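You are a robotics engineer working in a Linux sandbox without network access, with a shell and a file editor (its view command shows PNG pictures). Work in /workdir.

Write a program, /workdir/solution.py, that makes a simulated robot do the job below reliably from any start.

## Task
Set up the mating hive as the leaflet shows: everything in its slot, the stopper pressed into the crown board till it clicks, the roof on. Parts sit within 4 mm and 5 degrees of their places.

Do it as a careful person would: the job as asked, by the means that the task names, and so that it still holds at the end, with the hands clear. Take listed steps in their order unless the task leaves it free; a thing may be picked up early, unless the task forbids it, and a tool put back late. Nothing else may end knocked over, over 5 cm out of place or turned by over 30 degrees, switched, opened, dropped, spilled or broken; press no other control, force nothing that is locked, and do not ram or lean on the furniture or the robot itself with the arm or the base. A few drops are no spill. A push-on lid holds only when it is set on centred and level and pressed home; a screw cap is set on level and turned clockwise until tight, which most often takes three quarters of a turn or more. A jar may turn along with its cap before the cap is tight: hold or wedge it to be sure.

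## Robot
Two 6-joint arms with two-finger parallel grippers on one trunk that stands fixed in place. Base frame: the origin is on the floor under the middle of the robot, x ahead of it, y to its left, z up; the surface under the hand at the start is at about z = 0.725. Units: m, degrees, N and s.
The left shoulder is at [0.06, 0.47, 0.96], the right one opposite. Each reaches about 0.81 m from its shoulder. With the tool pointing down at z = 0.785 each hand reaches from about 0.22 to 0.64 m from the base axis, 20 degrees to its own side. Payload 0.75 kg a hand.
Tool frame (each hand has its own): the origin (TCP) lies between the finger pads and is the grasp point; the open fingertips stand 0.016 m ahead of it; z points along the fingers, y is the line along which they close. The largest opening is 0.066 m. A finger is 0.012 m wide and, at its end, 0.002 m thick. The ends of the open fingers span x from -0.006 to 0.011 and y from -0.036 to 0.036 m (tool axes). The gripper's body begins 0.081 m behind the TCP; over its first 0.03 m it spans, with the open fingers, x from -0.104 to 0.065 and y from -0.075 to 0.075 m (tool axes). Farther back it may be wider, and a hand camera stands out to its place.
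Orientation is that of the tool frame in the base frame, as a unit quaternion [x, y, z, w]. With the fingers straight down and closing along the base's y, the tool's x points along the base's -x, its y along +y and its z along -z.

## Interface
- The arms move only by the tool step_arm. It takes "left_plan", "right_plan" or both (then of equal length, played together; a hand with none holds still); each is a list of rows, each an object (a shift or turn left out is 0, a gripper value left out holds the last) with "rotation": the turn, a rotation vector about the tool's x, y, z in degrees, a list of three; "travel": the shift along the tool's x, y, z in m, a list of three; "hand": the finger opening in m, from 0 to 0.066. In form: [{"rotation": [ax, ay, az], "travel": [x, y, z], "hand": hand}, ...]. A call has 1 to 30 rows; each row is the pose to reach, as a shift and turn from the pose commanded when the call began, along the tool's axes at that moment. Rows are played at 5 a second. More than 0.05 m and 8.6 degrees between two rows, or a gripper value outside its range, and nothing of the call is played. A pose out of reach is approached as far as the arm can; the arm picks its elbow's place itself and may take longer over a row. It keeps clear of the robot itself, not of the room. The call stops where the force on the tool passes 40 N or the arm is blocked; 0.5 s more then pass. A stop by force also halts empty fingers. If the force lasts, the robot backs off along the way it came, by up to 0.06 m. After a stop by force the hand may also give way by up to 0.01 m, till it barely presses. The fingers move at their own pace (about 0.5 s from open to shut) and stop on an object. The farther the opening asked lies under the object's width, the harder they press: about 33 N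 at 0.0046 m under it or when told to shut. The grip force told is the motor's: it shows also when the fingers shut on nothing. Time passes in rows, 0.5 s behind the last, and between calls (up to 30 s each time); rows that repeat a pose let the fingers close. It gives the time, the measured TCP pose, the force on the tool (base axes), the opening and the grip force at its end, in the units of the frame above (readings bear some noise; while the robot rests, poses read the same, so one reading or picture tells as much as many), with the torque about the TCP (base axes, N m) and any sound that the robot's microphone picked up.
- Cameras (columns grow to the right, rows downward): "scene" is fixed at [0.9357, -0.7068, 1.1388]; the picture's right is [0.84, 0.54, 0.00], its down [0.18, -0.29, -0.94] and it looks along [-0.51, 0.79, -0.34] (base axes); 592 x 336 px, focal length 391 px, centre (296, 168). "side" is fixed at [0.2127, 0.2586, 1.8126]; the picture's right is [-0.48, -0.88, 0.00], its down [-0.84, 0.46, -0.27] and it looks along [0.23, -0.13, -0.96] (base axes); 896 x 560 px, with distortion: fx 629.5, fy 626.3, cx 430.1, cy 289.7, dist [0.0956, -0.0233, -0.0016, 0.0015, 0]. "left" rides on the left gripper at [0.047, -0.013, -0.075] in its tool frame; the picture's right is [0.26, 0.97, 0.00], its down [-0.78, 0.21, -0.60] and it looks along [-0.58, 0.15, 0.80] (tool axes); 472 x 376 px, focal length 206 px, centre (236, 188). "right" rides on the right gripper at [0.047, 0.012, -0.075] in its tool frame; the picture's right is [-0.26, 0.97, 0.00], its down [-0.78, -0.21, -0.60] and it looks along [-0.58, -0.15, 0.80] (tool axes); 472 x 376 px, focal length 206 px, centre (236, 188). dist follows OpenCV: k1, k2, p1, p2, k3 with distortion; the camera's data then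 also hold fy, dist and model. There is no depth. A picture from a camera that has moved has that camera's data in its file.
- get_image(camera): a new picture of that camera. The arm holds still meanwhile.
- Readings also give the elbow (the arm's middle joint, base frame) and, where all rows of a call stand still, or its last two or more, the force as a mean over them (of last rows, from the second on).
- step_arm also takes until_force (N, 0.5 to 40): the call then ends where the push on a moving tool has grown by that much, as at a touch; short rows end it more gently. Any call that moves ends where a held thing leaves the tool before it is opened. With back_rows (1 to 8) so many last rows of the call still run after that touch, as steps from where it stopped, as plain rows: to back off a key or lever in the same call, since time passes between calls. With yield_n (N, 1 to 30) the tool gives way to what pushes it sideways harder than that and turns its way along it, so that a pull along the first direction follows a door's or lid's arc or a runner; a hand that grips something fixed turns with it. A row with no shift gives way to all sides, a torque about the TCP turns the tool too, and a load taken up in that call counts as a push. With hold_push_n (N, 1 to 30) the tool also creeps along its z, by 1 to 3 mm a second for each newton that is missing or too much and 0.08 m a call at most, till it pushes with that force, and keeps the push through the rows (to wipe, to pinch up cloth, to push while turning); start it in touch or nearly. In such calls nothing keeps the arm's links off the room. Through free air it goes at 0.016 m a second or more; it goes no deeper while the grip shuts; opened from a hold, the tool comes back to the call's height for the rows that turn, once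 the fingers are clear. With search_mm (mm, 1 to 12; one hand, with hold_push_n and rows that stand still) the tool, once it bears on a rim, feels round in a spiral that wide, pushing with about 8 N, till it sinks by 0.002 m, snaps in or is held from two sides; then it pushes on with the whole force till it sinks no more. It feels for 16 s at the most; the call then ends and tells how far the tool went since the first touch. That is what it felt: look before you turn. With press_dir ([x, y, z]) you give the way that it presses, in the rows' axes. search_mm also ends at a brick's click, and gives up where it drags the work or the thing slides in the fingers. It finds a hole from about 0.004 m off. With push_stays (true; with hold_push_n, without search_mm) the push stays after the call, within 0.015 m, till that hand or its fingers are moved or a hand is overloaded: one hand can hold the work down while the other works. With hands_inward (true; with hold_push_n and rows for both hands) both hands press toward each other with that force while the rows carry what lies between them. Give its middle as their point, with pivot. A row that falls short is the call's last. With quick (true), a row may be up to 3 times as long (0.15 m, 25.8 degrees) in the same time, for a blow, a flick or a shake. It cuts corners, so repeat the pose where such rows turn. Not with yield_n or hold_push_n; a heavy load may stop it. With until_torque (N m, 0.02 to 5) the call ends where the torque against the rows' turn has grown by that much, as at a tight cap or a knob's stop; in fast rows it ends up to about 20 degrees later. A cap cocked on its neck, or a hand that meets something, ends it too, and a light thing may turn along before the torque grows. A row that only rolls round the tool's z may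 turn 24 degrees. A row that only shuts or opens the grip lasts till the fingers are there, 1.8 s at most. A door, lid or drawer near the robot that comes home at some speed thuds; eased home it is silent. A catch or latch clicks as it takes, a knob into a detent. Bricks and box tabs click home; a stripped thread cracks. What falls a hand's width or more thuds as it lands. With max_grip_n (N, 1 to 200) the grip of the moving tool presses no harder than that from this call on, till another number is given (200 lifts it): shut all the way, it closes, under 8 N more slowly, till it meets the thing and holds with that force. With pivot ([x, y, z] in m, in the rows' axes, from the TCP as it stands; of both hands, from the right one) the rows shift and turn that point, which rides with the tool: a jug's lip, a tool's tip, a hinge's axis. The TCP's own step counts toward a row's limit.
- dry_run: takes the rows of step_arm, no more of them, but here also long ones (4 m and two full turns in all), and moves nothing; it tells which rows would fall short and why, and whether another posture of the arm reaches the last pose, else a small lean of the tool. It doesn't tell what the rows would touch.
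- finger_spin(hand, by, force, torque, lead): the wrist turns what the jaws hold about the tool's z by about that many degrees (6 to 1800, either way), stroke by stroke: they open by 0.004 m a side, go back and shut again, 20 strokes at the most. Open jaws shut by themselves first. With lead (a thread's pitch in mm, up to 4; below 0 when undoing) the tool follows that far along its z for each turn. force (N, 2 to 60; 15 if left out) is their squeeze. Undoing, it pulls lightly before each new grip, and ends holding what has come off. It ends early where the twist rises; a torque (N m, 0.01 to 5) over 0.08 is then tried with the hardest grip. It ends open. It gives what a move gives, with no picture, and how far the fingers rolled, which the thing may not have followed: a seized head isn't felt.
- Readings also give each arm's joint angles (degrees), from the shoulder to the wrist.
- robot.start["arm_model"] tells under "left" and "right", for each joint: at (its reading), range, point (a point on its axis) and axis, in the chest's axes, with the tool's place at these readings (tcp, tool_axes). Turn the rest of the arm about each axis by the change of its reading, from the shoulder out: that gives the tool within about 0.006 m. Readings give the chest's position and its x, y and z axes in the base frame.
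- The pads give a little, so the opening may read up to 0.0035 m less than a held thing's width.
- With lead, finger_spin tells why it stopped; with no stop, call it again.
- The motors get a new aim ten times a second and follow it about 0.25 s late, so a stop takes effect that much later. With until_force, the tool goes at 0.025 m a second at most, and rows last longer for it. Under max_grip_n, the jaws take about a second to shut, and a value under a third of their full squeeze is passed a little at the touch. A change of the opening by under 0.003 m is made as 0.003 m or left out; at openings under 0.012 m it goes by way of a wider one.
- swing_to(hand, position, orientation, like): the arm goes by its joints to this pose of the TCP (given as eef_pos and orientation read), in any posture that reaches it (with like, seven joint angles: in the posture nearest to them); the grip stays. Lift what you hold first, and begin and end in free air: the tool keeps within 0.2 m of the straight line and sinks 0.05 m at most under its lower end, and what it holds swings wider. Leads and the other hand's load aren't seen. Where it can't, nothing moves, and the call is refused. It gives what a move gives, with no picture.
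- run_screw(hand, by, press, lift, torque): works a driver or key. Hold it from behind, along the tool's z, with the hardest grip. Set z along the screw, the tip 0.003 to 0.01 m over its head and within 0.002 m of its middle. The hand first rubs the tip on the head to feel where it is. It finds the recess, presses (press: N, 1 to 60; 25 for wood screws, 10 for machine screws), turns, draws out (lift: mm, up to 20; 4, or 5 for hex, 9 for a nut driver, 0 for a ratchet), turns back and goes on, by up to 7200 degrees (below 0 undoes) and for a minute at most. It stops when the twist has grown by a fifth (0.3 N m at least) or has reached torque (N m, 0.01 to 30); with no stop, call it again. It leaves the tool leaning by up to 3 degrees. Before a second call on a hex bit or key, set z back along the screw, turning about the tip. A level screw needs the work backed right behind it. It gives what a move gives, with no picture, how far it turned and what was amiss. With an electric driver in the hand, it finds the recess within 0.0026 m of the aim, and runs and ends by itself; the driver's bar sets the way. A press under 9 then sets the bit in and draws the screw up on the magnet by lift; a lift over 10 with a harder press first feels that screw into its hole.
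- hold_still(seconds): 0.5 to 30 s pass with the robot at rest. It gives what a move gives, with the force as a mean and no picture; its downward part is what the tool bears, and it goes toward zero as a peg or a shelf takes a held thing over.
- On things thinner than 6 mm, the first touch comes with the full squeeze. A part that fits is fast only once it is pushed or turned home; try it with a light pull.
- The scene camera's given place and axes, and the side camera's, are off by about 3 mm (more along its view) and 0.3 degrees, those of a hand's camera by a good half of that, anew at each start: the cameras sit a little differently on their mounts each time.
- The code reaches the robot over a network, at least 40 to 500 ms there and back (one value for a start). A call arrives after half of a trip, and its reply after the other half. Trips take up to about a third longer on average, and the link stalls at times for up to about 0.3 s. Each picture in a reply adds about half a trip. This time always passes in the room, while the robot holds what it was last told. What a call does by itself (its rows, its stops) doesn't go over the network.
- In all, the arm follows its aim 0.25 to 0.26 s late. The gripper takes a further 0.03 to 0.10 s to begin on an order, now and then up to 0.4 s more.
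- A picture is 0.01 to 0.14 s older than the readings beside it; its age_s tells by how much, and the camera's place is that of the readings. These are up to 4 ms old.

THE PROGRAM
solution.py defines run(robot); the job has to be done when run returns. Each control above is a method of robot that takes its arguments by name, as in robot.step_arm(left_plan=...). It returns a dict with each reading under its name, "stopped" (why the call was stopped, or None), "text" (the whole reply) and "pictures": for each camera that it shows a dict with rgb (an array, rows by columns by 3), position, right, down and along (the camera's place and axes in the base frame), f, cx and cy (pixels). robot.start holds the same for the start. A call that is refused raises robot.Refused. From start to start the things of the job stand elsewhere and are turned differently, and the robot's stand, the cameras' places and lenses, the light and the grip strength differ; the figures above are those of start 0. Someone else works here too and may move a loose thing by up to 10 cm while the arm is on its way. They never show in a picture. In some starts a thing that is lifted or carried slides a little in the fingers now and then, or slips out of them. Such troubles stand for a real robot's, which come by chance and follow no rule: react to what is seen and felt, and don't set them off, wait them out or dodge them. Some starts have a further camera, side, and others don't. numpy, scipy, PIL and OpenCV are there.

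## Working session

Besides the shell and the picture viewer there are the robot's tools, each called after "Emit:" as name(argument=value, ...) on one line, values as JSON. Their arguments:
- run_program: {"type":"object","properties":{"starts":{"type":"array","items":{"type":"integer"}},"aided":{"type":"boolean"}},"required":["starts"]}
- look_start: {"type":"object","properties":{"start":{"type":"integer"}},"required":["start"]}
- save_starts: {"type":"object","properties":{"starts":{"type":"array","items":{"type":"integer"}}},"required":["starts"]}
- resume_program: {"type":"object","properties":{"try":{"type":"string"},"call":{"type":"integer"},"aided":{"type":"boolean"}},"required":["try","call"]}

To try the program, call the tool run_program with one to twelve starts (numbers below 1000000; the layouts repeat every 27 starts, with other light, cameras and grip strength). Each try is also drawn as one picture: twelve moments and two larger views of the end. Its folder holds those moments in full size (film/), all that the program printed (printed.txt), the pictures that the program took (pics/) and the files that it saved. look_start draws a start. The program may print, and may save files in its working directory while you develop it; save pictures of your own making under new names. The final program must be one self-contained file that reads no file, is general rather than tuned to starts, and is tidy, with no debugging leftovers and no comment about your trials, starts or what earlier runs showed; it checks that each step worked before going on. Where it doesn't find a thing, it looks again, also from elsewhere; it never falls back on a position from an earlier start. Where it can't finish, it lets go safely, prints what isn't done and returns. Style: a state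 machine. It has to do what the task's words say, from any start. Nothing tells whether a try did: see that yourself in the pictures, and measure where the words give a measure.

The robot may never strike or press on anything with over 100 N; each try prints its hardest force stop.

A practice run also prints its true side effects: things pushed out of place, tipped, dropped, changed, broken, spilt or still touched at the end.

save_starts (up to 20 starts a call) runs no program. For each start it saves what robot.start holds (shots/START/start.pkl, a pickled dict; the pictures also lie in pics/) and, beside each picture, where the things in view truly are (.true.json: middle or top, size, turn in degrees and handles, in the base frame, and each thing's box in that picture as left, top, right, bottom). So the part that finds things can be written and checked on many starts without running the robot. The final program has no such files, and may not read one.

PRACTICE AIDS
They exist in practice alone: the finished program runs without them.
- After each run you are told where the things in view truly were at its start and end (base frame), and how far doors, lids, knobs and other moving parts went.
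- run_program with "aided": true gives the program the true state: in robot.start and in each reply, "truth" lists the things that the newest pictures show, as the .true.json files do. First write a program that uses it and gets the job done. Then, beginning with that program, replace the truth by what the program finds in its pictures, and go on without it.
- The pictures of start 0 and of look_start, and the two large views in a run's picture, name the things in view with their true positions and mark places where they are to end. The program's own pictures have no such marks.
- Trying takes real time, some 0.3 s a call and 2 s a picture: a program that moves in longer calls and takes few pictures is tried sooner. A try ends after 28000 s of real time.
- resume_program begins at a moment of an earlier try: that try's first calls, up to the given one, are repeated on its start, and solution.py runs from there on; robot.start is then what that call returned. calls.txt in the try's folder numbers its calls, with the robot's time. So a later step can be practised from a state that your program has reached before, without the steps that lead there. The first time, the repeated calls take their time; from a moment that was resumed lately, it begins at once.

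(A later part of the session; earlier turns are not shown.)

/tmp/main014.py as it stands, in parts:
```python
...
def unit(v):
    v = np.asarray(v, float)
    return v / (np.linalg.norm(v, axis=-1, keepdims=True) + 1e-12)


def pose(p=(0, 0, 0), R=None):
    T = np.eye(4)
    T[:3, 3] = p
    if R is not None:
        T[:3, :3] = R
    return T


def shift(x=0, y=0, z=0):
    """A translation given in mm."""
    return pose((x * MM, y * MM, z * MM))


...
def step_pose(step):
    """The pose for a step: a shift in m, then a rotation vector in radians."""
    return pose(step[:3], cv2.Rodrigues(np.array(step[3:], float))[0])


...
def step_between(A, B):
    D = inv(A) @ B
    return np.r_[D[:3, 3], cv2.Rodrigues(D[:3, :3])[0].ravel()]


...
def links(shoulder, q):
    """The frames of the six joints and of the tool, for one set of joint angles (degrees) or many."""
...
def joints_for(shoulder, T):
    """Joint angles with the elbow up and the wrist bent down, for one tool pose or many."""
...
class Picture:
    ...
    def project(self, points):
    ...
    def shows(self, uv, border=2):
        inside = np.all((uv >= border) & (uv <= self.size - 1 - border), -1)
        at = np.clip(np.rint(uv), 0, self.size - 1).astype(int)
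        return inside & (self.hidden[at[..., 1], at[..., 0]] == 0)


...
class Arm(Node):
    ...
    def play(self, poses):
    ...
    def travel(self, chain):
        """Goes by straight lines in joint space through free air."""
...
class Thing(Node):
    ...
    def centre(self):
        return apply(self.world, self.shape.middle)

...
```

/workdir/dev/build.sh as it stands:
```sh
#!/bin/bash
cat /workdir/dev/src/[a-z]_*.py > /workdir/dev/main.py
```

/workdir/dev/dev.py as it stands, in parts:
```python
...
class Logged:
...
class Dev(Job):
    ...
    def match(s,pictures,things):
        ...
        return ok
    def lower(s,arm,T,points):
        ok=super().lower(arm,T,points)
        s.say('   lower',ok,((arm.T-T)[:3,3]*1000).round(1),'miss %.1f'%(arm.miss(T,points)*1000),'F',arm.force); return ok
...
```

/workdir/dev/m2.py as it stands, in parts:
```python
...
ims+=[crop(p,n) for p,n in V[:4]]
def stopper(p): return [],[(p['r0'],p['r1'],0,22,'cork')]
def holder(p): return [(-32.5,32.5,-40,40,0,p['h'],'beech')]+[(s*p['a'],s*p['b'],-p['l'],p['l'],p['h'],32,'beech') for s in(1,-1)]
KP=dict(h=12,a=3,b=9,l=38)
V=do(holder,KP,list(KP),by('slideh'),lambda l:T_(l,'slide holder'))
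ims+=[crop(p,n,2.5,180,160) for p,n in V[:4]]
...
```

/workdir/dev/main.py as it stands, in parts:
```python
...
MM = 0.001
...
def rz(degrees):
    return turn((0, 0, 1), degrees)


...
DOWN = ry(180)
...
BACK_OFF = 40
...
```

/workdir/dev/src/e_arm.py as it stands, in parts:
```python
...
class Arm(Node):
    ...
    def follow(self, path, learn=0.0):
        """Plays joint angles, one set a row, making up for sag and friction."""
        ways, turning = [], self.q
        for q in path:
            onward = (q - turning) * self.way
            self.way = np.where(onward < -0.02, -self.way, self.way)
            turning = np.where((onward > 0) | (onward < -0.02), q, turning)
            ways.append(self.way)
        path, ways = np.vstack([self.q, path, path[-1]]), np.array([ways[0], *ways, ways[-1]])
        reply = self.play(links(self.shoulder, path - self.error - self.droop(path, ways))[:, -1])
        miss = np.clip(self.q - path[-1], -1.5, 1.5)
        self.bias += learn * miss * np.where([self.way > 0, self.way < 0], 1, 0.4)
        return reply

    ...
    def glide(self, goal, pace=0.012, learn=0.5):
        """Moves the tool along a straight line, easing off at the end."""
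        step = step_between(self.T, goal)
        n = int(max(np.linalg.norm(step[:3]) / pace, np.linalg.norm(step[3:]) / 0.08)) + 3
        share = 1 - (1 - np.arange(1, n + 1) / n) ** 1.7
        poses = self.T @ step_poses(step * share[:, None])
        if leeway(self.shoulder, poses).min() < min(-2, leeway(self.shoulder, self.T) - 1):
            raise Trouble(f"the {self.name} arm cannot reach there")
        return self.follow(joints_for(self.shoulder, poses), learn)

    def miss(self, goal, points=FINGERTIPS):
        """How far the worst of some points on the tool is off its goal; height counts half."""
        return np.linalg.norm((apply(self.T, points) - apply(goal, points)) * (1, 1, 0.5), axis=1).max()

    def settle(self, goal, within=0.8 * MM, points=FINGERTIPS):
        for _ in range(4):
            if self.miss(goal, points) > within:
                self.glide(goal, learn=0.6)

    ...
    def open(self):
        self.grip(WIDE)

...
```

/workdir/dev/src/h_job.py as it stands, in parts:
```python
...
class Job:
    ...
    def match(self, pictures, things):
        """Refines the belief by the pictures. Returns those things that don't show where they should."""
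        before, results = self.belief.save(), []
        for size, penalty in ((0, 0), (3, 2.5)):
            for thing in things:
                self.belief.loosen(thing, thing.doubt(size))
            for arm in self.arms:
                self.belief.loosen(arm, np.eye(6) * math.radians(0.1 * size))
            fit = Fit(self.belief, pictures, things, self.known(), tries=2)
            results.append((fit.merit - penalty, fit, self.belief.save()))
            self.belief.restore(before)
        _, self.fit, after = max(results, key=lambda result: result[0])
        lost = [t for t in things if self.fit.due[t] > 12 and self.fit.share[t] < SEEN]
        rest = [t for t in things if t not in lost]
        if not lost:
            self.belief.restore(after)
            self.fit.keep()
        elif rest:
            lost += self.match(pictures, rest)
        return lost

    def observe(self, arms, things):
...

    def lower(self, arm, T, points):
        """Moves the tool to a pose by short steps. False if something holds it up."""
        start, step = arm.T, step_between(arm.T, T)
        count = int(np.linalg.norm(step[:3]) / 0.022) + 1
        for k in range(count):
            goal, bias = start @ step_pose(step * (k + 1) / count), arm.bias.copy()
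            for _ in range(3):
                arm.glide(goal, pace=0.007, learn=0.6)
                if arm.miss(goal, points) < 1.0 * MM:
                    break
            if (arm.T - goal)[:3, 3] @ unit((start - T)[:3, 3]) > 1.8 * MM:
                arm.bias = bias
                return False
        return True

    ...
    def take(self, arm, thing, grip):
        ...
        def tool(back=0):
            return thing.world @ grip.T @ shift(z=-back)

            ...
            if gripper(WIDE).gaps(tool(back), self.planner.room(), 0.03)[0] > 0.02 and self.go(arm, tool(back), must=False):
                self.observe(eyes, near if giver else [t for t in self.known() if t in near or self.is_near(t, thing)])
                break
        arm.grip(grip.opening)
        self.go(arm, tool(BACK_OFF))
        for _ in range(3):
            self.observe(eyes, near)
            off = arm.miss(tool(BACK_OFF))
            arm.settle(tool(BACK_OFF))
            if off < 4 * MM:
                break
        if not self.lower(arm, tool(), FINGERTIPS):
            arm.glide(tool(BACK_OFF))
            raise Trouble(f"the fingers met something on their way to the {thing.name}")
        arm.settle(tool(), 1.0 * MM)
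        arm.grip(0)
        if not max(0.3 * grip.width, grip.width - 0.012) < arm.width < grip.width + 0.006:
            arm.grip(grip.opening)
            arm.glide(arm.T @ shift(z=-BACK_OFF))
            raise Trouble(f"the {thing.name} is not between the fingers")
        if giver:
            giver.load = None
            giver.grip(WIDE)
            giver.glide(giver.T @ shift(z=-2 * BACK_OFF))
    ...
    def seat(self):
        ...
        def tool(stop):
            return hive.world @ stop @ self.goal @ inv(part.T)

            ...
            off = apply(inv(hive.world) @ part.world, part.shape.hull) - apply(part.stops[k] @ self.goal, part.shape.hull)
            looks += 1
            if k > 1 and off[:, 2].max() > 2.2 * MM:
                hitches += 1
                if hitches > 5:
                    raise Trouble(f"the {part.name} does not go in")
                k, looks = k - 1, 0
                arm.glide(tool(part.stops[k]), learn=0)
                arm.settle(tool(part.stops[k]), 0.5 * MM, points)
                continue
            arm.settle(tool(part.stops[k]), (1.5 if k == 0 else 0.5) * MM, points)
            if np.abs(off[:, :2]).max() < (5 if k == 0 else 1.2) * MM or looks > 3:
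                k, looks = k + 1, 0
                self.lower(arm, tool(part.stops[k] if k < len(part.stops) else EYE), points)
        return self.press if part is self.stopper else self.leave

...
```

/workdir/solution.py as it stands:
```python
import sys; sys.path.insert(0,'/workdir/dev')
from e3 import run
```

Emit:
run_program(starts=[7])

```text
start 7: the program ran to its end; ended at 80 s after 83 calls; force stops 0; side effects: none; picture: runs/015_start7/film.png
truly, at the start (base frame, m): mating hive middle [0.401, 0.02, 0.784], turned 174.0 degrees; fondant feeder middle [0.278, -0.131, 0.773], turned -116.0 degrees; comb frame middle [0.441, -0.148, 0.781], turned -76.0 degrees; comb frame middle [0.451, -0.191, 0.781], turned -76.0 degrees; comb frame middle [0.462, -0.234, 0.781], turned -76.0 degrees; comb frame middle [0.473, -0.276, 0.781], turned -76.0 degrees; queen excluder middle [0.482, -0.315, 0.786], turned -76.0 degrees; entrance slide middle [0.392, -0.393, 0.73], turned 13.0 degrees; crown board middle [0.502, 0.337, 0.736], turned -86.0 degrees; hive roof middle [0.336, 0.306, 0.758], turned -90.0 degrees; stopper middle [0.632, -0.207, 0.736], turned -119.0 degrees; frame holder middle [0.461, -0.229, 0.738], turned -76.0 degrees; slide holder middle [0.31, -0.25, 0.741], turned 0.0 degrees; leaflet middle [0.712, 0.114, 0.858], turned -83.0 degrees
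truly, at the end (base frame, m): mating hive middle [0.401, 0.02, 0.784], turned 174.0 degrees; fondant feeder middle [0.278, -0.131, 0.773], turned -116.0 degrees; comb frame middle [0.441, -0.148, 0.781], turned -76.0 degrees; comb frame middle [0.451, -0.191, 0.781], turned -76.0 degrees; comb frame middle [0.462, -0.234, 0.781], turned -76.0 degrees; comb frame middle [0.473, -0.276, 0.781], turned -76.0 degrees; queen excluder middle [0.482, -0.315, 0.786], turned -76.0 degrees; entrance slide middle [0.392, -0.393, 0.73], turned 13.0 degrees; crown board middle [0.502, 0.337, 0.736], turned -86.0 degrees; hive roof middle [0.336, 0.306, 0.758], turned -90.0 degrees; stopper middle [0.632, -0.207, 0.736], turned -119.0 degrees; frame holder middle [0.461, -0.229, 0.738], turned -76.0 degrees; slide holder middle [0.31, -0.25, 0.741], turned 0.0 degrees; leaflet middle [0.712, 0.114, 0.858], turned -83.0 degrees
-7.6] q [42.81 42.47 46.49  0.2  91.06 22.3 ]
64 (1, 0, 0) 1 0 lag [-0.35 -0.16 -1.06 -0.01  0.14 -0.15] pos [-4.6  0.4 -7.2] q [42.81 42.45 46.45  0.2  91.05 22.3 ]
65 (0, 0, 10) 3 0 lag [-0.36 -0.13 -1.3  -0.01  0.27 -0.15] pos [-4.7  0.4 -8.1] q [42.82 42.62 44.41  0.2  93.   22.31]
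66 (0, 0, 10) 3 0 lag [-0.14 -0.72 -0.02 -0.   -0.38  0.06] pos [-1.8  0.2 -7. ] q [42.61 43.56 40.56  0.2  95.86 22.11]
67 (0, 0, 10) 3 0 lag [-0.15 -1.03  0.59 -0.01 -0.63  0.06] pos [-1.2  0.9 -6.9] q [42.62 44.42 37.02  0.2  98.5  22.12]
68 (0, 0, 1) 1 0 lag [-0.16 -0.97  0.27 -0.01 -0.42  0.06] pos [-1.3  0.9 -7.9] q [42.62 44.42 37.02  0.21 98.54 22.12]
69 (0, 0, 1) 1 0 lag [-0.16 -0.91 -0.02  0.02 -0.36  0.06] pos [-1.7  0.4 -8.8] q [42.62 44.43 36.99  0.18 98.74 22.12]
70 (0, 0, 1) 1 0 lag [-0.14 -0.82  0.04 -0.   -0.3   0.07] pos [-1.4  0.6 -7.7] q [42.6  44.42 36.6   0.2  98.93 22.11]
71 (0, 0, 1) 1 0 lag [-0.14 -0.78 -0.2  -0.   -0.12  0.07] pos [-1.4  0.6 -8.6] q [42.6  44.46 36.51  0.2  99.01 22.11]
72 (0, 0, 1) 1 0 lag [-0.13 -0.7  -0.52 -0.01 -0.07  0.08] pos [-1.8  0.  -9.4] q [42.59 44.45 36.49  0.21 99.22 22.11]
73 (0, 0, 1) 1 0 lag [-0.13 -0.65 -0.81 -0.01  0.17  0.08] pos [ -1.8   0.2 -10.4] q [42.6  44.48 36.43  0.21 99.24 22.11]
74 (0, 0, 1) 1 0 lag [-0.15 -0.55 -0.73  0.01  0.07  0.07] pos [-2.   0.1 -9.1] q [42.62 44.47 36.    0.19 99.61 22.12]
75 (0, 0, 1) 1 0 lag [-0.16 -0.56 -0.6  -0.01  0.04  0.07] pos [-1.9  0.4 -8.5] q [42.62 44.56 35.52  0.21 99.91 22.12]
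76 (0, 0, 1) 1 0 lag [-0.14 -0.48 -0.79  0.01  0.07  0.08] pos [-2.  -0.  -8.7] q [ 42.6   44.58  35.34   0.19 100.15  22.11]
77 (0, 0, 1) 1 0 lag [-0.13 -0.39 -1.14 -0.01  0.26  0.08] pos [-2.1 -0.3 -9.6] q [ 42.59  44.58  35.32   0.21 100.23  22.11]
78 (0, 0, 1) 1 0 lag [-0.12 -0.28 -1.36 -0.01  0.31  0.09] pos [-2.4 -0.6 -9.7] q [ 42.58  44.57  35.16   0.21 100.47  22.1 ]
79 (0, 0, 1) 1 0 lag [-0.14 -0.33 -0.89 -0.    0.14  0.08] pos [-2.  -0.  -7.8] q [ 42.6   44.73  34.3    0.2  100.92  22.11]
80 (0, 0, 1) 1 0 lag [-0.13 -0.25 -1.15 -0.02  0.27  0.08] pos [-2.1 -0.2 -8.3] q [ 42.59  44.75  34.16   0.22 101.08  22.11]
81 (0, 0, 1) 1 0 lag [-0.12 -0.31 -0.88  0.    0.12  0.09] pos [-1.9 -0.1 -7.5] q [ 42.59  44.92  33.49   0.2  101.52  22.11]
82 (0, 0, 1) 1 0 lag [-0.14 -0.25 -1.11 -0.    0.24  0.08] pos [-2.1 -0.1 -8.1] q [ 42.6   44.98  33.31   0.2  101.7   22.11]
83 (0, 0, 1) 1 0 lag [-0.1  -0.5  -0.37  0.01 -0.23  0.09] pos [-1.6 -0.2 -6.7] q [ 42.57  45.35  32.15   0.19 102.47  22.1 ]
```

```bash
cd /workdir; cat runs/015*/printed.txt | cut -c1-200
```

```text
3 (0, 0, 0) 1 0 lag [ 0.24 -0.63 -0.14 -0.04 -0.26  0.12] pos [ 1.3 -1.6 -6.4] q [ 45.7   36.27  39.27   0.17 104.36  25.54]
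4 (0, 0, 0) 1 0 lag [ 0.23 -0.66 -0.1  -0.04 -0.29  0.12] pos [ 1.2 -1.5 -6.4] q [ 45.7   36.29  39.22   0.17 104.39  25.54]
5 (0, 0, 0) 1 0 lag [ 0.23 -0.67 -0.07 -0.04 -0.31  0.12] pos [ 1.2 -1.5 -6.5] q [ 45.7   36.31  39.2    0.17 104.41  25.54]
6 (0, 0, 0) 1 0 lag [ 0.23 -0.71 -0.01 -0.04 -0.33  0.11] pos [ 1.3 -1.4 -6.4] q [ 45.71  36.34  39.13   0.17 104.43  25.54]
7 (0, 0, -10) 3 0 lag [ 0.19 -1.64 -0.34 -0.05 -0.28  0.1 ] pos [  1.2  -0.9 -16.5] q [ 45.75  36.37  43.03   0.18 101.72  25.55]
8 (0, 0, -10) 3 0 lag [ 0.18 -2.32  0.36 -0.07 -0.57  0.1 ] pos [  2.   0. -19.] q [45.75 36.36 45.46  0.2  99.55 25.55]
9 (0, 0, -10) 3 0 lag [ 0.16 -2.28  0.06 -0.03 -0.38  0.13] pos [  1.5  -0.4 -20.3] q [45.78 35.82 48.57  0.16 97.07 25.51]
10 (0, 0, -1) 1 0 lag [ 0.15 -2.28  0.08 -0.08 -0.31  0.08] pos [  1.5  -0.1 -20.2] q [45.78 35.78 48.81  0.21 96.78 25.55]
11 (0, 0, -1) 1 0 lag [ 0.12 -2.07 -0.25 -0.02 -0.16  0.12] pos [  1.   -0.4 -20. ] q [45.81 35.53 49.4   0.14 96.4  25.52]
12 (0, 0, -1) 1 0 lag [ 0.11 -2.1  -0.11 -0.06 -0.23  0.11] pos [  0.9  -0.1 -19.5] q [45.83 35.52 49.52  0.19 96.25 25.53]
13 (0, 0, -1) 1 0 lag [ 0.09 -2.1  -0.18 -0.07 -0.22  0.1 ] pos [  0.6  -0.1 -19.9] q [45.85 35.49 49.84  0.2  96.02 25.54]
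14 (0, 0, -1) 1 0 lag [ 0.09 -2.14 -0.1  -0.06 -0.34  0.1 ] pos [  0.6  -0.4 -19.8] q [45.84 35.49 50.02  0.18 95.92 25.53]
15 (0, 0, -1) 1 0 lag [ 0.08 -2.12 -0.33 -0.06 -0.15  0.1 ] pos [  0.4  -0.3 -20.8] q [45.85 35.44 50.5   0.19 95.52 25.54]
16 (0, 0, -1) 1 0 lag [ 0.09 -2.12 -0.1  -0.07 -0.29  0.1 ] pos [  0.5  -0.2 -19.7] q [45.85 35.41 50.52  0.2  95.44 25.53]
17 (0, 0, -1) 1 0 lag [ 0.09 -2.12  0.13 -0.07 -0.49  0.1 ] pos [  0.5  -0.2 -18.5] q [45.85 35.37 50.54  0.2  95.43 25.53]
18 (0, 0, -1) 1 0 lag [ 0.07 -2.14  0.38 -0.05 -0.61  0.09] pos [  0.7   0.1 -17.4] q [45.86 35.37 50.53  0.17 95.33 25.54]
19 (0, 0, -1) 1 0 lag [ 0.08 -2.16  0.01 -0.04 -0.23  0.1 ] pos [  0.9   0.1 -19.5] q [45.85 35.36 51.14  0.17 94.74 25.53]
20 (0, 0, -1) 1 0 lag [ 0.08 -2.18  0.26 -0.04 -0.44  0.1 ] pos [  0.9   0.1 -18.4] q [45.85 35.35 51.14  0.17 94.74 25.53]
21 (0, 0, -1) 1 0 lag [ 0.08 -2.13  0.2  -0.07 -0.47  0.1 ] pos [  0.6  -0.  -18.2] q [45.86 35.27 51.43  0.2  94.55 25.54]
22 (0, 0, -1) 1 0 lag [ 0.06 -2.15  0.44 -0.05 -0.65  0.09] pos [  0.6   0.1 -17.1] q [45.87 35.26 51.43  0.18 94.53 25.54]
23 (0, 0, -1) 1 0 lag [ 0.09 -2.16 -0.03 -0.07 -0.34  0.1 ] pos [  0.4  -0.4 -19.7] q [45.84 35.25 52.13  0.19 94.01 25.53]
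24 (0, 0, -1) 1 0 lag [ 0.08 -2.16  0.11 -0.05 -0.37  0.1 ] pos [  0.6  -0.1 -18.9] q [45.86 35.22 52.22  0.17 93.83 25.54]
25 (0, 0, -1) 1 0 lag [ 0.08 -2.15  0.32 -0.05 -0.56  0.09] pos [  0.6  -0.1 -17.8] q [45.86 35.2  52.24  0.17 93.81 25.54]
26 (0, 0, -1) 1 0 lag [ 0.07 -2.15  0.13 -0.08 -0.42  0.09] pos [  0.3  -0.1 -18.8] q [45.87 35.18 52.66  0.2  93.46 25.54]
27 (0, 0, -1) 1 0 lag [ 0.08 -2.12 -0.12 -0.07 -0.29  0.1 ] pos [  0.1  -0.5 -19.8] q [45.86 35.13 53.14  0.2  93.13 25.53]
28 (0, 0, -1) 1 0 lag [ 0.06 -2.   -0.33 -0.08 -0.2   0.09] pos [ -0.4  -0.7 -19.7] q [45.88 34.98 53.57  0.21 92.83 25.54]
29 (0, 0, -1) 1 0 lag [ 0.06 -2.   -0.12 -0.08 -0.35  0.09] pos [ -0.2  -0.6 -18.7] q [45.88 34.97 53.59  0.21 92.78 25.54]
30 (0, 0, -1) 1 0 lag [ 0.04 -1.98  0.06 -0.06 -0.42  0.08] pos [ -0.1  -0.3 -17.6] q [45.89 34.93 53.62  0.18 92.65 25.55]
31 (0, 0, -1) 1 0 lag [ 0.06 -2.01  0.05 -0.05 -0.43  0.08] pos [ -0.1  -0.5 -17.9] q [45.88 34.94 53.86  0.18 92.46 25.54]
32 (0, 0, -1) 1 0 lag [ 0.04 -1.99 -0.   -0.06 -0.37  0.08] pos [ -0.2  -0.4 -18. ] q [45.9  34.91 54.12  0.18 92.19 25.55]
33 (0, 0, -1) 1 0 lag [ 0.04 -1.99  0.1  -0.07 -0.37  0.08] pos [  0.   -0.1 -17.4] q [45.9  34.9  54.24  0.19 91.99 25.55]
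34 (0, 0, 0) 1 0 lag [ 0.04 -1.96  0.06 -0.07 -0.34  0.08] pos [ -0.   -0.2 -17.4] q [45.9  34.86 54.28  0.19 91.96 25.55]
35 (0, 0, 0) 1 0 lag [ 0.04 -1.94  0.04 -0.07 -0.36  0.08] pos [ -0.1  -0.3 -17.3] q [45.9  34.84 54.29  0.19 91.98 25.55]
36 (0, 0, 0) 1 0 lag [ 0.04 -1.9  -0.01 -0.07 -0.3   0.08] pos [ -0.1  -0.2 -17.3] q [45.9  34.81 54.35  0.19 91.92 25.55]
37 (0, 0, 0) 1 0 lag [ 0.03 -1.89 -0.02 -0.07 -0.31  0.08] pos [ -0.2  -0.2 -17.2] q [45.9  34.8  54.35  0.2  91.93 25.55]
38 (0, 0, -5) 2 1 lag [ 0.03 -1.9   0.3  -0.04 -0.54  0.07] pos [ -0.   -0.2 -15.6] q [45.9  34.75 55.08  0.17 91.17 25.55]
39 (0, 0, -5) 2 1 lag [ 0.02 -1.91  0.26 -0.05 -0.48  0.07] pos [ -0.2  -0.1 -15.9] q [45.92 34.73 56.12  0.17 90.13 25.56]
40 (0, 0, -5) 2 1 lag [ 0.02 -1.88  0.11 -0.05 -0.37  0.07] pos [ -0.3  -0.4 -16.4] q [45.91 34.7  57.24  0.17 89.06 25.55]
41 (0, 0, -5) 2 1 lag [ 0.02 -1.85  0.07 -0.03 -0.28  0.11] pos [ -0.3  -0.5 -16.4] q [45.91 34.68 58.22  0.16 88.03 25.5 ]
42 (0, 0, -5) 2 1 lag [ 0.04 -1.79  0.17 -0.07 -0.41  0.12] pos [ -0.4  -0.6 -15.3] q [45.89 34.65 59.01  0.19 87.22 25.49]
43 (0, 0, -5) 2 1 lag [ 0.03 -1.72  0.34 -0.05 -0.34  0.12] pos [  0.1  -0.1 -13.8] q [45.9  34.64 59.7   0.18 86.24 25.5 ]
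44 (0, 0, -5) 2 1 lag [ 0.   -1.65  0.1  -0.05 -0.38  0.1 ] pos [ -1.   -0.7 -14.4] q [45.93 34.65 60.77  0.18 85.38 25.51]
45 (0, 0, -5) 2 1 lag [ 0.04 -1.55 -0.24 -0.04 -0.14  0.12] pos [ -1.1  -1.4 -15.2] q [45.9  34.63 61.91  0.17 84.24 25.49]
46 (10, 0, 0) 3 0 lag [-0.25 -0.5  -0.59 -0.06  0.   -0.11] pos [-3.4  0.1 -7.7] q [45.4  35.32 59.26  0.2  85.36 24.93]
47 (10, 0, 0) 3 0 lag [-0.09 -0.58 -0.5  -0.04 -0.05  0.03] pos [-2.2 -0.8 -8. ] q [44.46 37.25 55.93  0.19 86.81 24.02]
48 (10, 0, 0) 3 0 lag [-0.09 -0.62 -0.47 -0.03 -0.03  0.  ] pos [-2.1 -0.6 -8.3] q [43.72 39.29 52.37  0.2  88.33 23.31]
49 (1, 0, 0) 1 0 lag [-0.09 -0.77 -0.09 -0.01 -0.24  0.12] pos [-1.6 -0.2 -7.8] q [43.64 39.66 51.62  0.19 88.7  23.11]
50 (1, 0, 0) 1 0 lag [-0.15 -0.66 -0.45  0.01 -0.06  0.06] pos [-2.3 -0.4 -8.6] q [43.62 39.76 51.59  0.16 88.68 23.1 ]
51 (1, 0, 0) 1 0 lag [-0.17 -0.46 -0.63 -0.02  0.01  0.06] pos [-2.8 -0.4 -7.7] q [43.57 39.77 51.4   0.2  88.78 23.02]
52 (1, 0, 0) 1 0 lag [-0.18 -0.47 -0.5   0.01 -0.07  0.01] pos [-2.7 -0.2 -7. ] q [43.51 39.99 50.88  0.17 89.03 23.  ]
53 (1, 0, 0) 1 0 lag [-0.12 -0.52 -0.45 -0.01 -0.1   0.05] pos [-2.3 -0.5 -7.3] q [43.38 40.26 50.44  0.19 89.24 22.89]
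54 (1, 0, 0) 1 0 lag [-0.13 -0.46 -0.51 -0.03 -0.11  0.02] pos [-2.6 -0.5 -7.1] q [43.31 40.42 50.11  0.21 89.42 22.85]
55 (1, 0, 0) 1 0 lag [-0.21 -0.42 -0.57  0.01 -0.08 -0.01] pos [-3.  -0.2 -7. ] q [43.32 40.6  49.77  0.18 89.57 22.8 ]
56 (1, 0, 0) 1 0 lag [-0.25 -0.43 -0.54 -0.01 -0.09 -0.07] pos [-3.3  0.2 -6.9] q [43.28 40.83 49.34  0.19 89.76 22.79]
57 (1, 0, 0) 1 0 lag [-0.18 -0.36 -0.62 -0.03 -0.1  -0.07] pos [-3.1 -0.4 -6.7] q [43.14 40.99 49.01  0.21 89.94 22.72]
58 (1, 0, 0) 1 0 lag [-0.24 -0.34 -0.65 -0.02 -0.11 -0.03] pos [-3.5 -0.1 -6.7] q [43.13 41.2  48.62  0.21 90.14 22.61]
59 (1, 0, 0) 1 0 lag [-0.18 -0.3  -0.76 -0.02 -0.06 -0.03] pos [-3.3 -0.7 -6.9] q [43.   41.39 48.32  0.21 90.28 22.54]
60 (1, 0, 0) 1 0 lag [-0.23 -0.51 -0.28 -0.   -0.24 -0.05] pos [-2.9  0.4 -6.3] q [42.98 41.83 47.42  0.19 90.65 22.49]
61 (1, 0, 0) 1 0 lag [-0.2  -0.49 -0.31  0.   -0.31 -0.02] pos [-2.9 -0.1 -6.3] q [42.87 42.05 47.02  0.19 90.91 22.39]
62 (1, 0, 0) 1 0 lag [-0.2  -0.46 -0.58 -0.01 -0.13 -0.  ] pos [-3.1 -0.2 -7.5] q [42.81 42.26 46.85  0.2  90.92 22.3 ]
63 (1, 0, 0) 1 0 lag [-0.27 -0.43 -0.66 -0.01 -0.07 -0.07] pos [-3.6  0.2 -7.6] q [42.81 42.47 46.49  0.2  91.06 22.3 ]
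64 (1, 0, 0) 1 0 lag [-0.35 -0.16 -1.06 -0.01  0.14 -0.15] pos [-4.6  0.4 -7.2] q [42.81 42.45 46.45  0.2  91.05 22.3 ]
65 (0, 0, 10) 3 0 lag [-0.36 -0.13 -1.3  -0.01  0.27 -0.15] pos [-4.7  0.4 -8.1] q [42.82 42.62 44.41  0.2  93.   22.31]
66 (0, 0, 10) 3 0 lag [-0.14 -0.72 -0.02 -0.   -0.38  0.06] pos [-1.8  0.2 -7. ] q [42.61 43.56 40.56  0.2  95.86 22.11]
67 (0, 0, 10) 3 0 lag [-0.15 -1.03  0.59 -0.01 -0.63  0.06] pos [-1.2  0.9 -6.9] q [42.62 44.42 37.02  0.2  98.5  22.12]
68 (0, 0, 1) 1 0 lag [-0.16 -0.97  0.27 -0.01 -0.42  0.06] pos [-1.3  0.9 -7.9] q [42.62 44.42 37.02  0.21 98.54 22.12]
69 (0, 0, 1) 1 0 lag [-0.16 -0.91 -0.02  0.02 -0.36  0.06] pos [-1.7  0.4 -8.8] q [42.62 44.43 36.99  0.18 98.74 22.12]
70 (0, 0, 1) 1 0 lag [-0.14 -0.82  0.04 -0.   -0.3   0.07] pos [-1.4  0.6 -7.7] q [42.6  44.42 36.6   0.2  98.93 22.11]
71 (0, 0, 1) 1 0 lag [-0.14 -0.78 -0.2  -0.   -0.12  0.07] pos [-1.4  0.6 -8.6] q [42.6  44.46 36.51  0.2  99.01 22.11]
72 (0, 0, 1) 1 0 lag [-0.13 -0.7  -0.52 -0.01 -0.07  0.08] pos [-1.8  0.  -9.4] q [42.59 44.45 36.49  0.21 99.22 22.11]
73 (0, 0, 1) 1 0 lag [-0.13 -0.65 -0.81 -0.01  0.17  0.08] pos [ -1.8   0.2 -10.4] q [42.6  44.48 36.43  0.21 99.24 22.11]
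74 (0, 0, 1) 1 0 lag [-0.15 -0.55 -0.73  0.01  0.07  0.07] pos [-2.   0.1 -9.1] q [42.62 44.47 36.    0.19 99.61 22.12]
75 (0, 0, 1) 1 0 lag [-0.16 -0.56 -0.6  -0.01  0.04  0.07] pos [-1.9  0.4 -8.5] q [42.62 44.56 35.52  0.21 99.91 22.12]
76 (0, 0, 1) 1 0 lag [-0.14 -0.48 -0.79  0.01  0.07  0.08] pos [-2.  -0.  -8.7] q [ 42.6   44.58  35.34   0.19 100.15  22.11]
77 (0, 0, 1) 1 0 lag [-0.13 -0.39 -1.14 -0.01  0.26  0.08] pos [-2.1 -0.3 -9.6] q [ 42.59  44.58  35.32   0.21 100.23  22.11]
78 (0, 0, 1) 1 0 lag [-0.12 -0.28 -1.36 -0.01  0.31  0.09] pos [-2.4 -0.6 -9.7] q [ 42.58  44.57  35.16   0.21 100.47  22.1 ]
79 (0, 0, 1) 1 0 lag [-0.14 -0.33 -0.89 -0.    0.14  0.08] pos [-2.  -0.  -7.8] q [ 42.6   44.73  34.3    0.2  100.92  22.11]
80 (0, 0, 1) 1 0 lag [-0.13 -0.25 -1.15 -0.02  0.27  0.08] pos [-2.1 -0.2 -8.3] q [ 42.59  44.75  34.16   0.22 101.08  22.11]
81 (0, 0, 1) 1 0 lag [-0.12 -0.31 -0.88  0.    0.12  0.09] pos [-1.9 -0.1 -7.5] q [ 42.59  44.92  33.49   0.2  101.52  22.11]
82 (0, 0, 1) 1 0 lag [-0.14 -0.25 -1.11 -0.    0.24  0.08] pos [-2.1 -0.1 -8.1] q [ 42.6   44.98  33.31   0.2  101.7   22.11]
83 (0, 0, 1) 1 0 lag [-0.1  -0.5  -0.37  0.01 -0.23  0.09] pos [-1.6 -0.2 -6.7] q [ 42.57  45.35  32.15   0.19 102.47  22.1 ]
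```

```bash
cd /workdir/dev; cat > e3.py <<'E'
from dev import *
def run(robot):
    r=Logged(robot); job=Dev(r); a=job.arms[1]
    a.travel([a.q,joints_for(a.shoulder,pose((0.40,-0.15,0.98))@rz(20)@DOWN)])
    def step(d,rows=1,rest=0,trick=None):
        goal=shift(*d)@a.aim
        P=[a.aim@step_pose(step_between(a.aim,goal)*(k+1)/rows) for k in range(rows)]+[goal]*rest
        if trick is not None: P+=[links(a.shoulder,joints_for(a.shoulder,goal)+trick)[-1],goal]
        a.play(P)
        c=joints_for(a.shoulder,a.aim); T=links(a.shoulder,a.read)[-1]
        print(r.n,d,rows,rest,trick,'lag',c-a.read,'pos',((T-a.aim)[:3,3]*1000).round(1))
    for _ in range(6): step((0,0,-30),4); step((0,0,30),4)
    step((0,0,-20),4)
    for _ in range(12): step((0,0,-1),trick=[0,.8,0,0,0,0])
    for _ in range(12): step((0,0,-1),trick=[0,0,0,0,0,1.5])
    for _ in range(12): step((0,0,-1),rest=4)
    for _ in range(12): step((0,0,-1))
E
```

```text
(no output)
```

Emit:
run_program(starts=[7])

```text
start 7: the program ran to its end; ended at 82 s after 63 calls; force stops 0; side effects: none; picture: runs/016_start7/film.png
truly, at the start (base frame, m): mating hive middle [0.401, 0.02, 0.784], turned 174.0 degrees; fondant feeder middle [0.278, -0.131, 0.773], turned -116.0 degrees; comb frame middle [0.441, -0.148, 0.781], turned -76.0 degrees; comb frame middle [0.451, -0.191, 0.781], turned -76.0 degrees; comb frame middle [0.462, -0.234, 0.781], turned -76.0 degrees; comb frame middle [0.473, -0.276, 0.781], turned -76.0 degrees; queen excluder middle [0.482, -0.315, 0.786], turned -76.0 degrees; entrance slide middle [0.392, -0.393, 0.73], turned 13.0 degrees; crown board middle [0.502, 0.337, 0.736], turned -86.0 degrees; hive roof middle [0.336, 0.306,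 0.758], turned -90.0 degrees; stopper middle [0.632, -0.207, 0.736], turned -119.0 degrees; frame holder middle [0.461, -0.229, 0.738], turned -76.0 degrees; slide holder middle [0.31, -0.25, 0.741], turned 0.0 degrees; leaflet middle [0.712, 0.114, 0.858], turned -83.0 degrees
truly, at the end (base frame, m): mating hive middle [0.401, 0.02, 0.784], turned 174.0 degrees; fondant feeder middle [0.278, -0.131, 0.773], turned -116.0 degrees; comb frame middle [0.441, -0.148, 0.781], turned -76.0 degrees; comb frame middle [0.451, -0.191, 0.781], turned -76.0 degrees; comb frame middle [0.462, -0.234, 0.781], turned -76.0 degrees; comb frame middle [0.473, -0.276, 0.781], turned -76.0 degrees; queen excluder middle [0.482, -0.315, 0.786], turned -76.0 degrees; entrance slide middle [0.392, -0.393, 0.73], turned 13.0 degrees; crown board middle [0.502, 0.337, 0.736], turned -86.0 degrees; hive roof middle [0.336, 0.306, 0.758], turned -90.0 degrees; stopper middle [0.632, -0.207, 0.736], turned -119.0 degrees; frame holder middle [0.461, -0.229, 0.738], turned -76.0 degrees; slide holder middle [0.31, -0.25, 0.741], turned 0.0 degrees; leaflet middle [0.712, 0.114, 0.858], turned -83.0 degrees
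-0.02] pos [-0.5 -0.9 -6.7]
36 (0, 0, -1) 1 0 [0, 0, 0, 0, 0, 1.5] lag [ 0.1  -0.77  0.1  -0.16 -0.34 -0.09] pos [-0.5 -0.9 -5.8]
37 (0, 0, -1) 1 0 [0, 0, 0, 0, 0, 1.5] lag [ 0.07 -0.7   0.15 -0.16 -0.21  0.01] pos [-0.1 -0.2 -4.9]
38 (0, 0, -1) 1 0 [0, 0, 0, 0, 0, 1.5] lag [ 0.09 -0.68  0.13 -0.17 -0.29 -0.09] pos [-0.3 -0.5 -4.9]
39 (0, 0, -1) 1 0 [0, 0, 0, 0, 0, 1.5] lag [ 0.07 -0.64 -0.   -0.14 -0.22 -0.16] pos [-0.7 -0.7 -5.2]
40 (0, 0, -1) 1 4 None lag [ 0.04 -0.6   0.1  -0.12 -0.41 -0.17] pos [-0.9 -0.7 -4.4]
41 (0, 0, -1) 1 4 None lag [ 0.04 -0.59  0.24 -0.12 -0.58 -0.17] pos [-0.8 -0.7 -3.6]
42 (0, 0, -1) 1 4 None lag [ 0.04 -0.81  0.34 -0.18 -0.64 -0.21] pos [-0.8 -0.5 -4.9]
43 (0, 0, -1) 1 4 None lag [ 0.01 -0.79  0.38 -0.15 -0.52 -0.23] pos [-0.5  0.  -4.6]
44 (0, 0, -1) 1 4 None lag [ 0.01 -0.76  0.48 -0.15 -0.68 -0.23] pos [-0.6  0.1 -3.8]
45 (0, 0, -1) 1 4 None lag [ 0.02 -0.77  0.37 -0.15 -0.64 -0.18] pos [-0.8 -0.3 -4.5]
46 (0, 0, -1) 1 4 None lag [ 0.01 -0.74  0.41 -0.13 -0.6  -0.19] pos [-0.5 -0.1 -4. ]
47 (0, 0, -1) 1 4 None lag [ 0.02 -0.74  0.53 -0.15 -0.79 -0.18] pos [-0.6 -0.1 -3.4]
48 (0, 0, -1) 1 4 None lag [ 0.01 -0.7   0.57 -0.13 -0.82 -0.19] pos [-0.5 -0.1 -2.8]
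49 (0, 0, -1) 1 4 None lag [ 0.01 -0.86  0.64 -0.15 -0.75 -0.08] pos [-0.2  0.4 -3.8]
50 (0, 0, -1) 1 4 None lag [-0.02 -0.89  0.73 -0.16 -0.84 -0.09] pos [-0.4  0.7 -3.6]
51 (0, 0, -1) 1 4 None lag [-0.02 -0.86  0.81 -0.16 -0.94 -0.09] pos [-0.3  0.6 -3. ]
52 (0, 0, -1) 1 0 None lag [ 0.03 -0.84  0.81 -0.15 -0.83 -0.07] pos [ 0.3  0.6 -2.9]
53 (0, 0, -1) 1 0 None lag [ 0.01 -0.83  0.79 -0.17 -0.88 -0.01] pos [-0.1  0.6 -2.8]
54 (0, 0, -1) 1 0 None lag [ 0.02 -0.8   0.61 -0.13 -0.74 -0.01] pos [-0.2  0.2 -3.5]
55 (0, 0, -1) 1 0 None lag [ 0.02 -0.75  0.52 -0.16 -0.74 -0.01] pos [-0.6 -0.1 -3.5]
56 (0, 0, -1) 1 0 None lag [ 0.01 -0.73  0.62 -0.16 -0.8   0.04] pos [-0.4  0.2 -2.8]
57 (0, 0, -1) 1 0 None lag [-0.01 -0.71  0.6  -0.13 -0.81  0.02] pos [-0.6  0.1 -2.8]
58 (0, 0, -1) 1 0 None lag [ 0.   -0.68  0.67 -0.12 -0.9   0.03] pos [-0.4  0.1 -2.2]
59 (0, 0, -1) 1 0 None lag [ 0.   -0.68  0.78 -0.17 -1.09 -0.02] pos [-0.6  0.1 -1.7]
60 (0, 0, -1) 1 0 None lag [ 0.03 -0.64  0.78 -0.17 -0.96 -0.  ] pos [-0.1  0.3 -1.3]
61 (0, 0, -1) 1 0 None lag [ 0.01 -0.64  0.72 -0.17 -0.98 -0.01] pos [-0.5  0.2 -1.6]
62 (0, 0, -1) 1 0 None lag [-0.01 -0.63  0.41 -0.15 -0.74 -0.02] pos [-1.1 -0.3 -3.1]
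63 (0, 0, -1) 1 0 None lag [-0.01 -0.59  0.47 -0.15 -0.83 -0.02] pos [-1.1 -0.2 -2.5]
```

```bash
cd /workdir; cat runs/016*/printed.txt | cut -c1-200 | head -40
```

```text
3 (0, 0, -30) 4 0 None lag [ 0.14 -0.27  0.   -0.07 -0.37 -0.02] pos [-0.3 -1.6 -2.3]
4 (0, 0, 30) 4 0 None lag [ 0.12 -1.19 -0.72 -0.04  0.11 -0.02] pos [ -1.   -2.1 -13.5]
5 (0, 0, -30) 4 0 None lag [ 0.11 -0.52  0.45 -0.07 -0.59  0.08] pos [ 0.4 -0.5 -1.9]
6 (0, 0, 30) 4 0 None lag [ 0.13 -1.39 -0.5  -0.09 -0.09  0.09] pos [ -0.8  -1.9 -14. ]
7 (0, 0, -30) 4 0 None lag [ 0.09 -0.53  0.18 -0.06 -0.46  0.08] pos [-0.2 -1.  -3.4]
8 (0, 0, 30) 4 0 None lag [ 0.09 -1.37 -0.62 -0.06  0.09  0.13] pos [ -0.9  -1.5 -14.4]
9 (0, 0, -30) 4 0 None lag [ 0.09 -0.56  0.36 -0.08 -0.46  0.08] pos [ 0.3 -0.4 -2.7]
10 (0, 0, 30) 4 0 None lag [ 0.09 -1.39 -0.72 -0.05  0.24  0.08] pos [ -0.8  -1.5 -15.1]
11 (0, 0, -30) 4 0 None lag [ 0.12 -0.53  0.16 -0.09 -0.31  0.09] pos [ 0.2 -0.8 -3.5]
12 (0, 0, 30) 4 0 None lag [ 0.1  -1.42 -0.82 -0.06  0.14  0.08] pos [ -1.3  -2.1 -15.9]
13 (0, 0, -30) 4 0 None lag [ 0.09 -0.52  0.16 -0.1  -0.32  0.08] pos [-0.  -0.6 -3.5]
14 (0, 0, 30) 4 0 None lag [ 0.13 -1.4  -0.58 -0.06  0.06  0.2 ] pos [ -0.6  -1.8 -14.5]
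15 (0, 0, -20) 4 0 None lag [ 0.12 -0.86  0.1  -0.12 -0.46  0.2 ] pos [-0.4 -1.2 -6.6]
16 (0, 0, -1) 1 0 [0, 0.8, 0, 0, 0, 0] lag [ 0.1  -0.96 -0.14 -0.08 -0.2   0.19] pos [-0.5 -1.3 -8.6]
17 (0, 0, -1) 1 0 [0, 0.8, 0, 0, 0, 0] lag [ 0.1  -1.09 -0.03 -0.11 -0.36  0.19] pos [-0.7 -1.2 -9.1]
18 (0, 0, -1) 1 0 [0, 0.8, 0, 0, 0, 0] lag [ 0.09 -1.05 -0.   -0.11 -0.45  0.19] pos [-0.9 -1.3 -8.6]
19 (0, 0, -1) 1 0 [0, 0.8, 0, 0, 0, 0] lag [ 0.08 -1.05 -0.26 -0.09 -0.03  0.18] pos [ -0.7  -1.2 -10. ]
20 (0, 0, -1) 1 0 [0, 0.8, 0, 0, 0, 0] lag [ 0.08 -1.02 -0.22 -0.09 -0.17  0.18] pos [-0.9 -1.4 -9.5]
21 (0, 0, -1) 1 0 [0, 0.8, 0, 0, 0, 0] lag [ 0.1  -0.94 -0.16 -0.08 -0.27  0.19] pos [-0.9 -1.5 -8.5]
22 (0, 0, -1) 1 0 [0, 0.8, 0, 0, 0, 0] lag [ 0.09 -0.93 -0.04 -0.09 -0.36  0.18] pos [-0.8 -1.4 -7.8]
23 (0, 0, -1) 1 0 [0, 0.8, 0, 0, 0, 0] lag [ 0.08 -0.95 -0.1  -0.09 -0.29  0.18] pos [-0.9 -1.3 -8.3]
24 (0, 0, -1) 1 0 [0, 0.8, 0, 0, 0, 0] lag [ 0.1  -1.03  0.07 -0.11 -0.48  0.19] pos [-0.7 -1.4 -8.1]
25 (0, 0, -1) 1 0 [0, 0.8, 0, 0, 0, 0] lag [ 0.08 -0.98  0.18 -0.08 -0.28  0.18] pos [ 0.1 -0.5 -7.1]
26 (0, 0, -1) 1 0 [0, 0.8, 0, 0, 0, 0] lag [ 0.1  -0.94 -0.12 -0.12 -0.19  0.19] pos [-0.7 -1.2 -8.4]
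27 (0, 0, -1) 1 0 [0, 0.8, 0, 0, 0, 0] lag [ 0.06 -1.04 -0.12 -0.08 -0.3   0.17] pos [-1.1 -1.4 -9.1]
28 (0, 0, -1) 1 0 [0, 0, 0, 0, 0, 1.5] lag [ 0.08 -0.95 -0.05 -0.1  -0.21 -0.31] pos [-0.6 -1.  -8. ]
29 (0, 0, -1) 1 0 [0, 0, 0, 0, 0, 1.5] lag [ 0.07 -0.9   0.07 -0.1  -0.39 -0.1 ] pos [-0.7 -1.  -7. ]
30 (0, 0, -1) 1 0 [0, 0, 0, 0, 0, 1.5] lag [ 0.1  -0.88  0.21 -0.16 -0.58 -0.04] pos [-0.7 -1.  -6.2]
31 (0, 0, -1) 1 0 [0, 0, 0, 0, 0, 1.5] lag [ 0.09 -0.87  0.28 -0.15 -0.47 -0.15] pos [-0.2 -0.5 -5.7]
32 (0, 0, -1) 1 0 [0, 0, 0, 0, 0, 1.5] lag [ 0.1  -0.84  0.18 -0.18 -0.4  -0.08] pos [-0.4 -0.6 -6. ]
33 (0, 0, -1) 1 0 [0, 0, 0, 0, 0, 1.5] lag [ 0.1  -0.82  0.22 -0.15 -0.2  -0.09] pos [ 0.3 -0.2 -5.6]
34 (0, 0, -1) 1 0 [0, 0, 0, 0, 0, 1.5] lag [ 0.08 -0.8   0.16 -0.16 -0.31 -0.04] pos [-0.3 -0.5 -5.7]
35 (0, 0, -1) 1 0 [0, 0, 0, 0, 0, 1.5] lag [ 0.1  -0.8  -0.03 -0.17 -0.18 -0.02] pos [-0.5 -0.9 -6.7]
36 (0, 0, -1) 1 0 [0, 0, 0, 0, 0, 1.5] lag [ 0.1  -0.77  0.1  -0.16 -0.34 -0.09] pos [-0.5 -0.9 -5.8]
37 (0, 0, -1) 1 0 [0, 0, 0, 0, 0, 1.5] lag [ 0.07 -0.7   0.15 -0.16 -0.21  0.01] pos [-0.1 -0.2 -4.9]
38 (0, 0, -1) 1 0 [0, 0, 0, 0, 0, 1.5] lag [ 0.09 -0.68  0.13 -0.17 -0.29 -0.09] pos [-0.3 -0.5 -4.9]
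39 (0, 0, -1) 1 0 [0, 0, 0, 0, 0, 1.5] lag [ 0.07 -0.64 -0.   -0.14 -0.22 -0.16] pos [-0.7 -0.7 -5.2]
40 (0, 0, -1) 1 4 None lag [ 0.04 -0.6   0.1  -0.12 -0.41 -0.17] pos [-0.9 -0.7 -4.4]
41 (0, 0, -1) 1 4 None lag [ 0.04 -0.59  0.24 -0.12 -0.58 -0.17] pos [-0.8 -0.7 -3.6]
42 (0, 0, -1) 1 4 None lag [ 0.04 -0.81  0.34 -0.18 -0.64 -0.21] pos [-0.8 -0.5 -4.9]
```

```bash
cd /workdir/dev; python3 - <<'E'
p='/workdir/dev/src/h_job.py'; s=open(p).read()
s=s.replace("""        elif rest:
            lost += self.match(pictures, rest)
        return lost
""","""            return []
        lost = [t for t in lost if self.fit.due[t] > 60 or any(p.shows(p.project(t.centre()), 15) for p in pictures)]
        return lost + (self.match(pictures, rest) if rest else [])
""")
s=s.replace("""    def lower(self, arm, T, points):""","""    def lower(self, arm, T, points, within=1.2 * MM):""")
s=s.replace("""                arm.glide(goal, pace=0.007, learn=0.6)
                if arm.miss(goal, points) < 1.0 * MM:
                    break
            if (arm.T - goal)[:3, 3] @ unit((start - T)[:3, 3]) > 1.8 * MM:
                arm.bias = bias
                return False
""","""                arm.glide(goal, pace=0.008)
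                short = (arm.T - goal)[:3, 3] @ unit((start - T)[:3, 3])
                if arm.miss(goal, points) < (within if k == count - 1 else max(within, 2 * MM)) and short < 2 * MM:
                    break
            if short > 2.4 * MM:
                arm.bias = bias
                return False
""")
s=s.replace("arm.settle(tool(part.stops[k]), 0.5 * MM, points)","arm.settle(tool(part.stops[k]), 0.7 * MM, points)")
s=s.replace("arm.settle(tool(part.stops[k]), (1.5 if k == 0 else 0.5) * MM, points)","arm.settle(tool(part.stops[k]), (2.5 if k == 0 else 0.8) * MM, points)")
s=s.replace("(5 if k == 0 else 1.2) * MM","(6 if k == 0 else 1.8) * MM")
s=s.replace("arm.settle(tool(BACK_OFF))","arm.settle(tool(BACK_OFF), 1.5 * MM)")
s=s.replace("        arm.settle(tool(), 1.0 * MM)\n","")
open(p,'w').write(s)
p='/workdir/dev/src/e_arm.py'; s=open(p).read()
s=s.replace("height counts half.","height counts little.").replace("* (1, 1, 0.5), axis=1)","* (1, 1, 0.35), axis=1)")
s=s.replace("""        self.bias += learn * miss * np.where([self.way > 0, self.way < 0], 1, 0.4)""","""        self.bias += learn * miss * np.minimum(0.5 + np.abs(miss), 1) * np.where([self.way > 0, self.way < 0], 1, 0.5)""")
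s=s.replace("self.glide(goal, learn=0.6)","self.glide(goal)")
s=s.replace("""n = int(max(np.linalg.norm(step[:3]) / pace, np.linalg.norm(step[3:]) / 0.08)) + 3""","""n = int(max(np.linalg.norm(step[:3]) / pace, np.linalg.norm(step[3:]) / 0.08) + 2.5)""")
open(p,'w').write(s)
p='/workdir/dev/dev.py'; s=open(p).read()
s=s.replace("def lower(s,arm,T,points):\n        ok=super().lower(arm,T,points)","def lower(s,arm,T,points,*a):\n        ok=super().lower(arm,T,points,*a)")
open(p,'w').write(s)
E
./build.sh; cat > /workdir/dev/stub.sh <<'E'
#!/bin/bash
# stub.sh [run call]
if [ -n "$1" ]; then R="('$(basename /workdir/runs/$1*)',$2)"; else R=None; fi
echo "import sys; sys.path.insert(0,'/workdir/dev')
import dev
def run(robot): dev.run(robot,$R)" > /workdir/solution.py
E
chmod +x stub.sh; ./stub.sh 014 398; cat /workdir/solution.py
```

```text
import sys; sys.path.insert(0,'/workdir/dev')
import dev
def run(robot): dev.run(robot,('014_start7',398))
```

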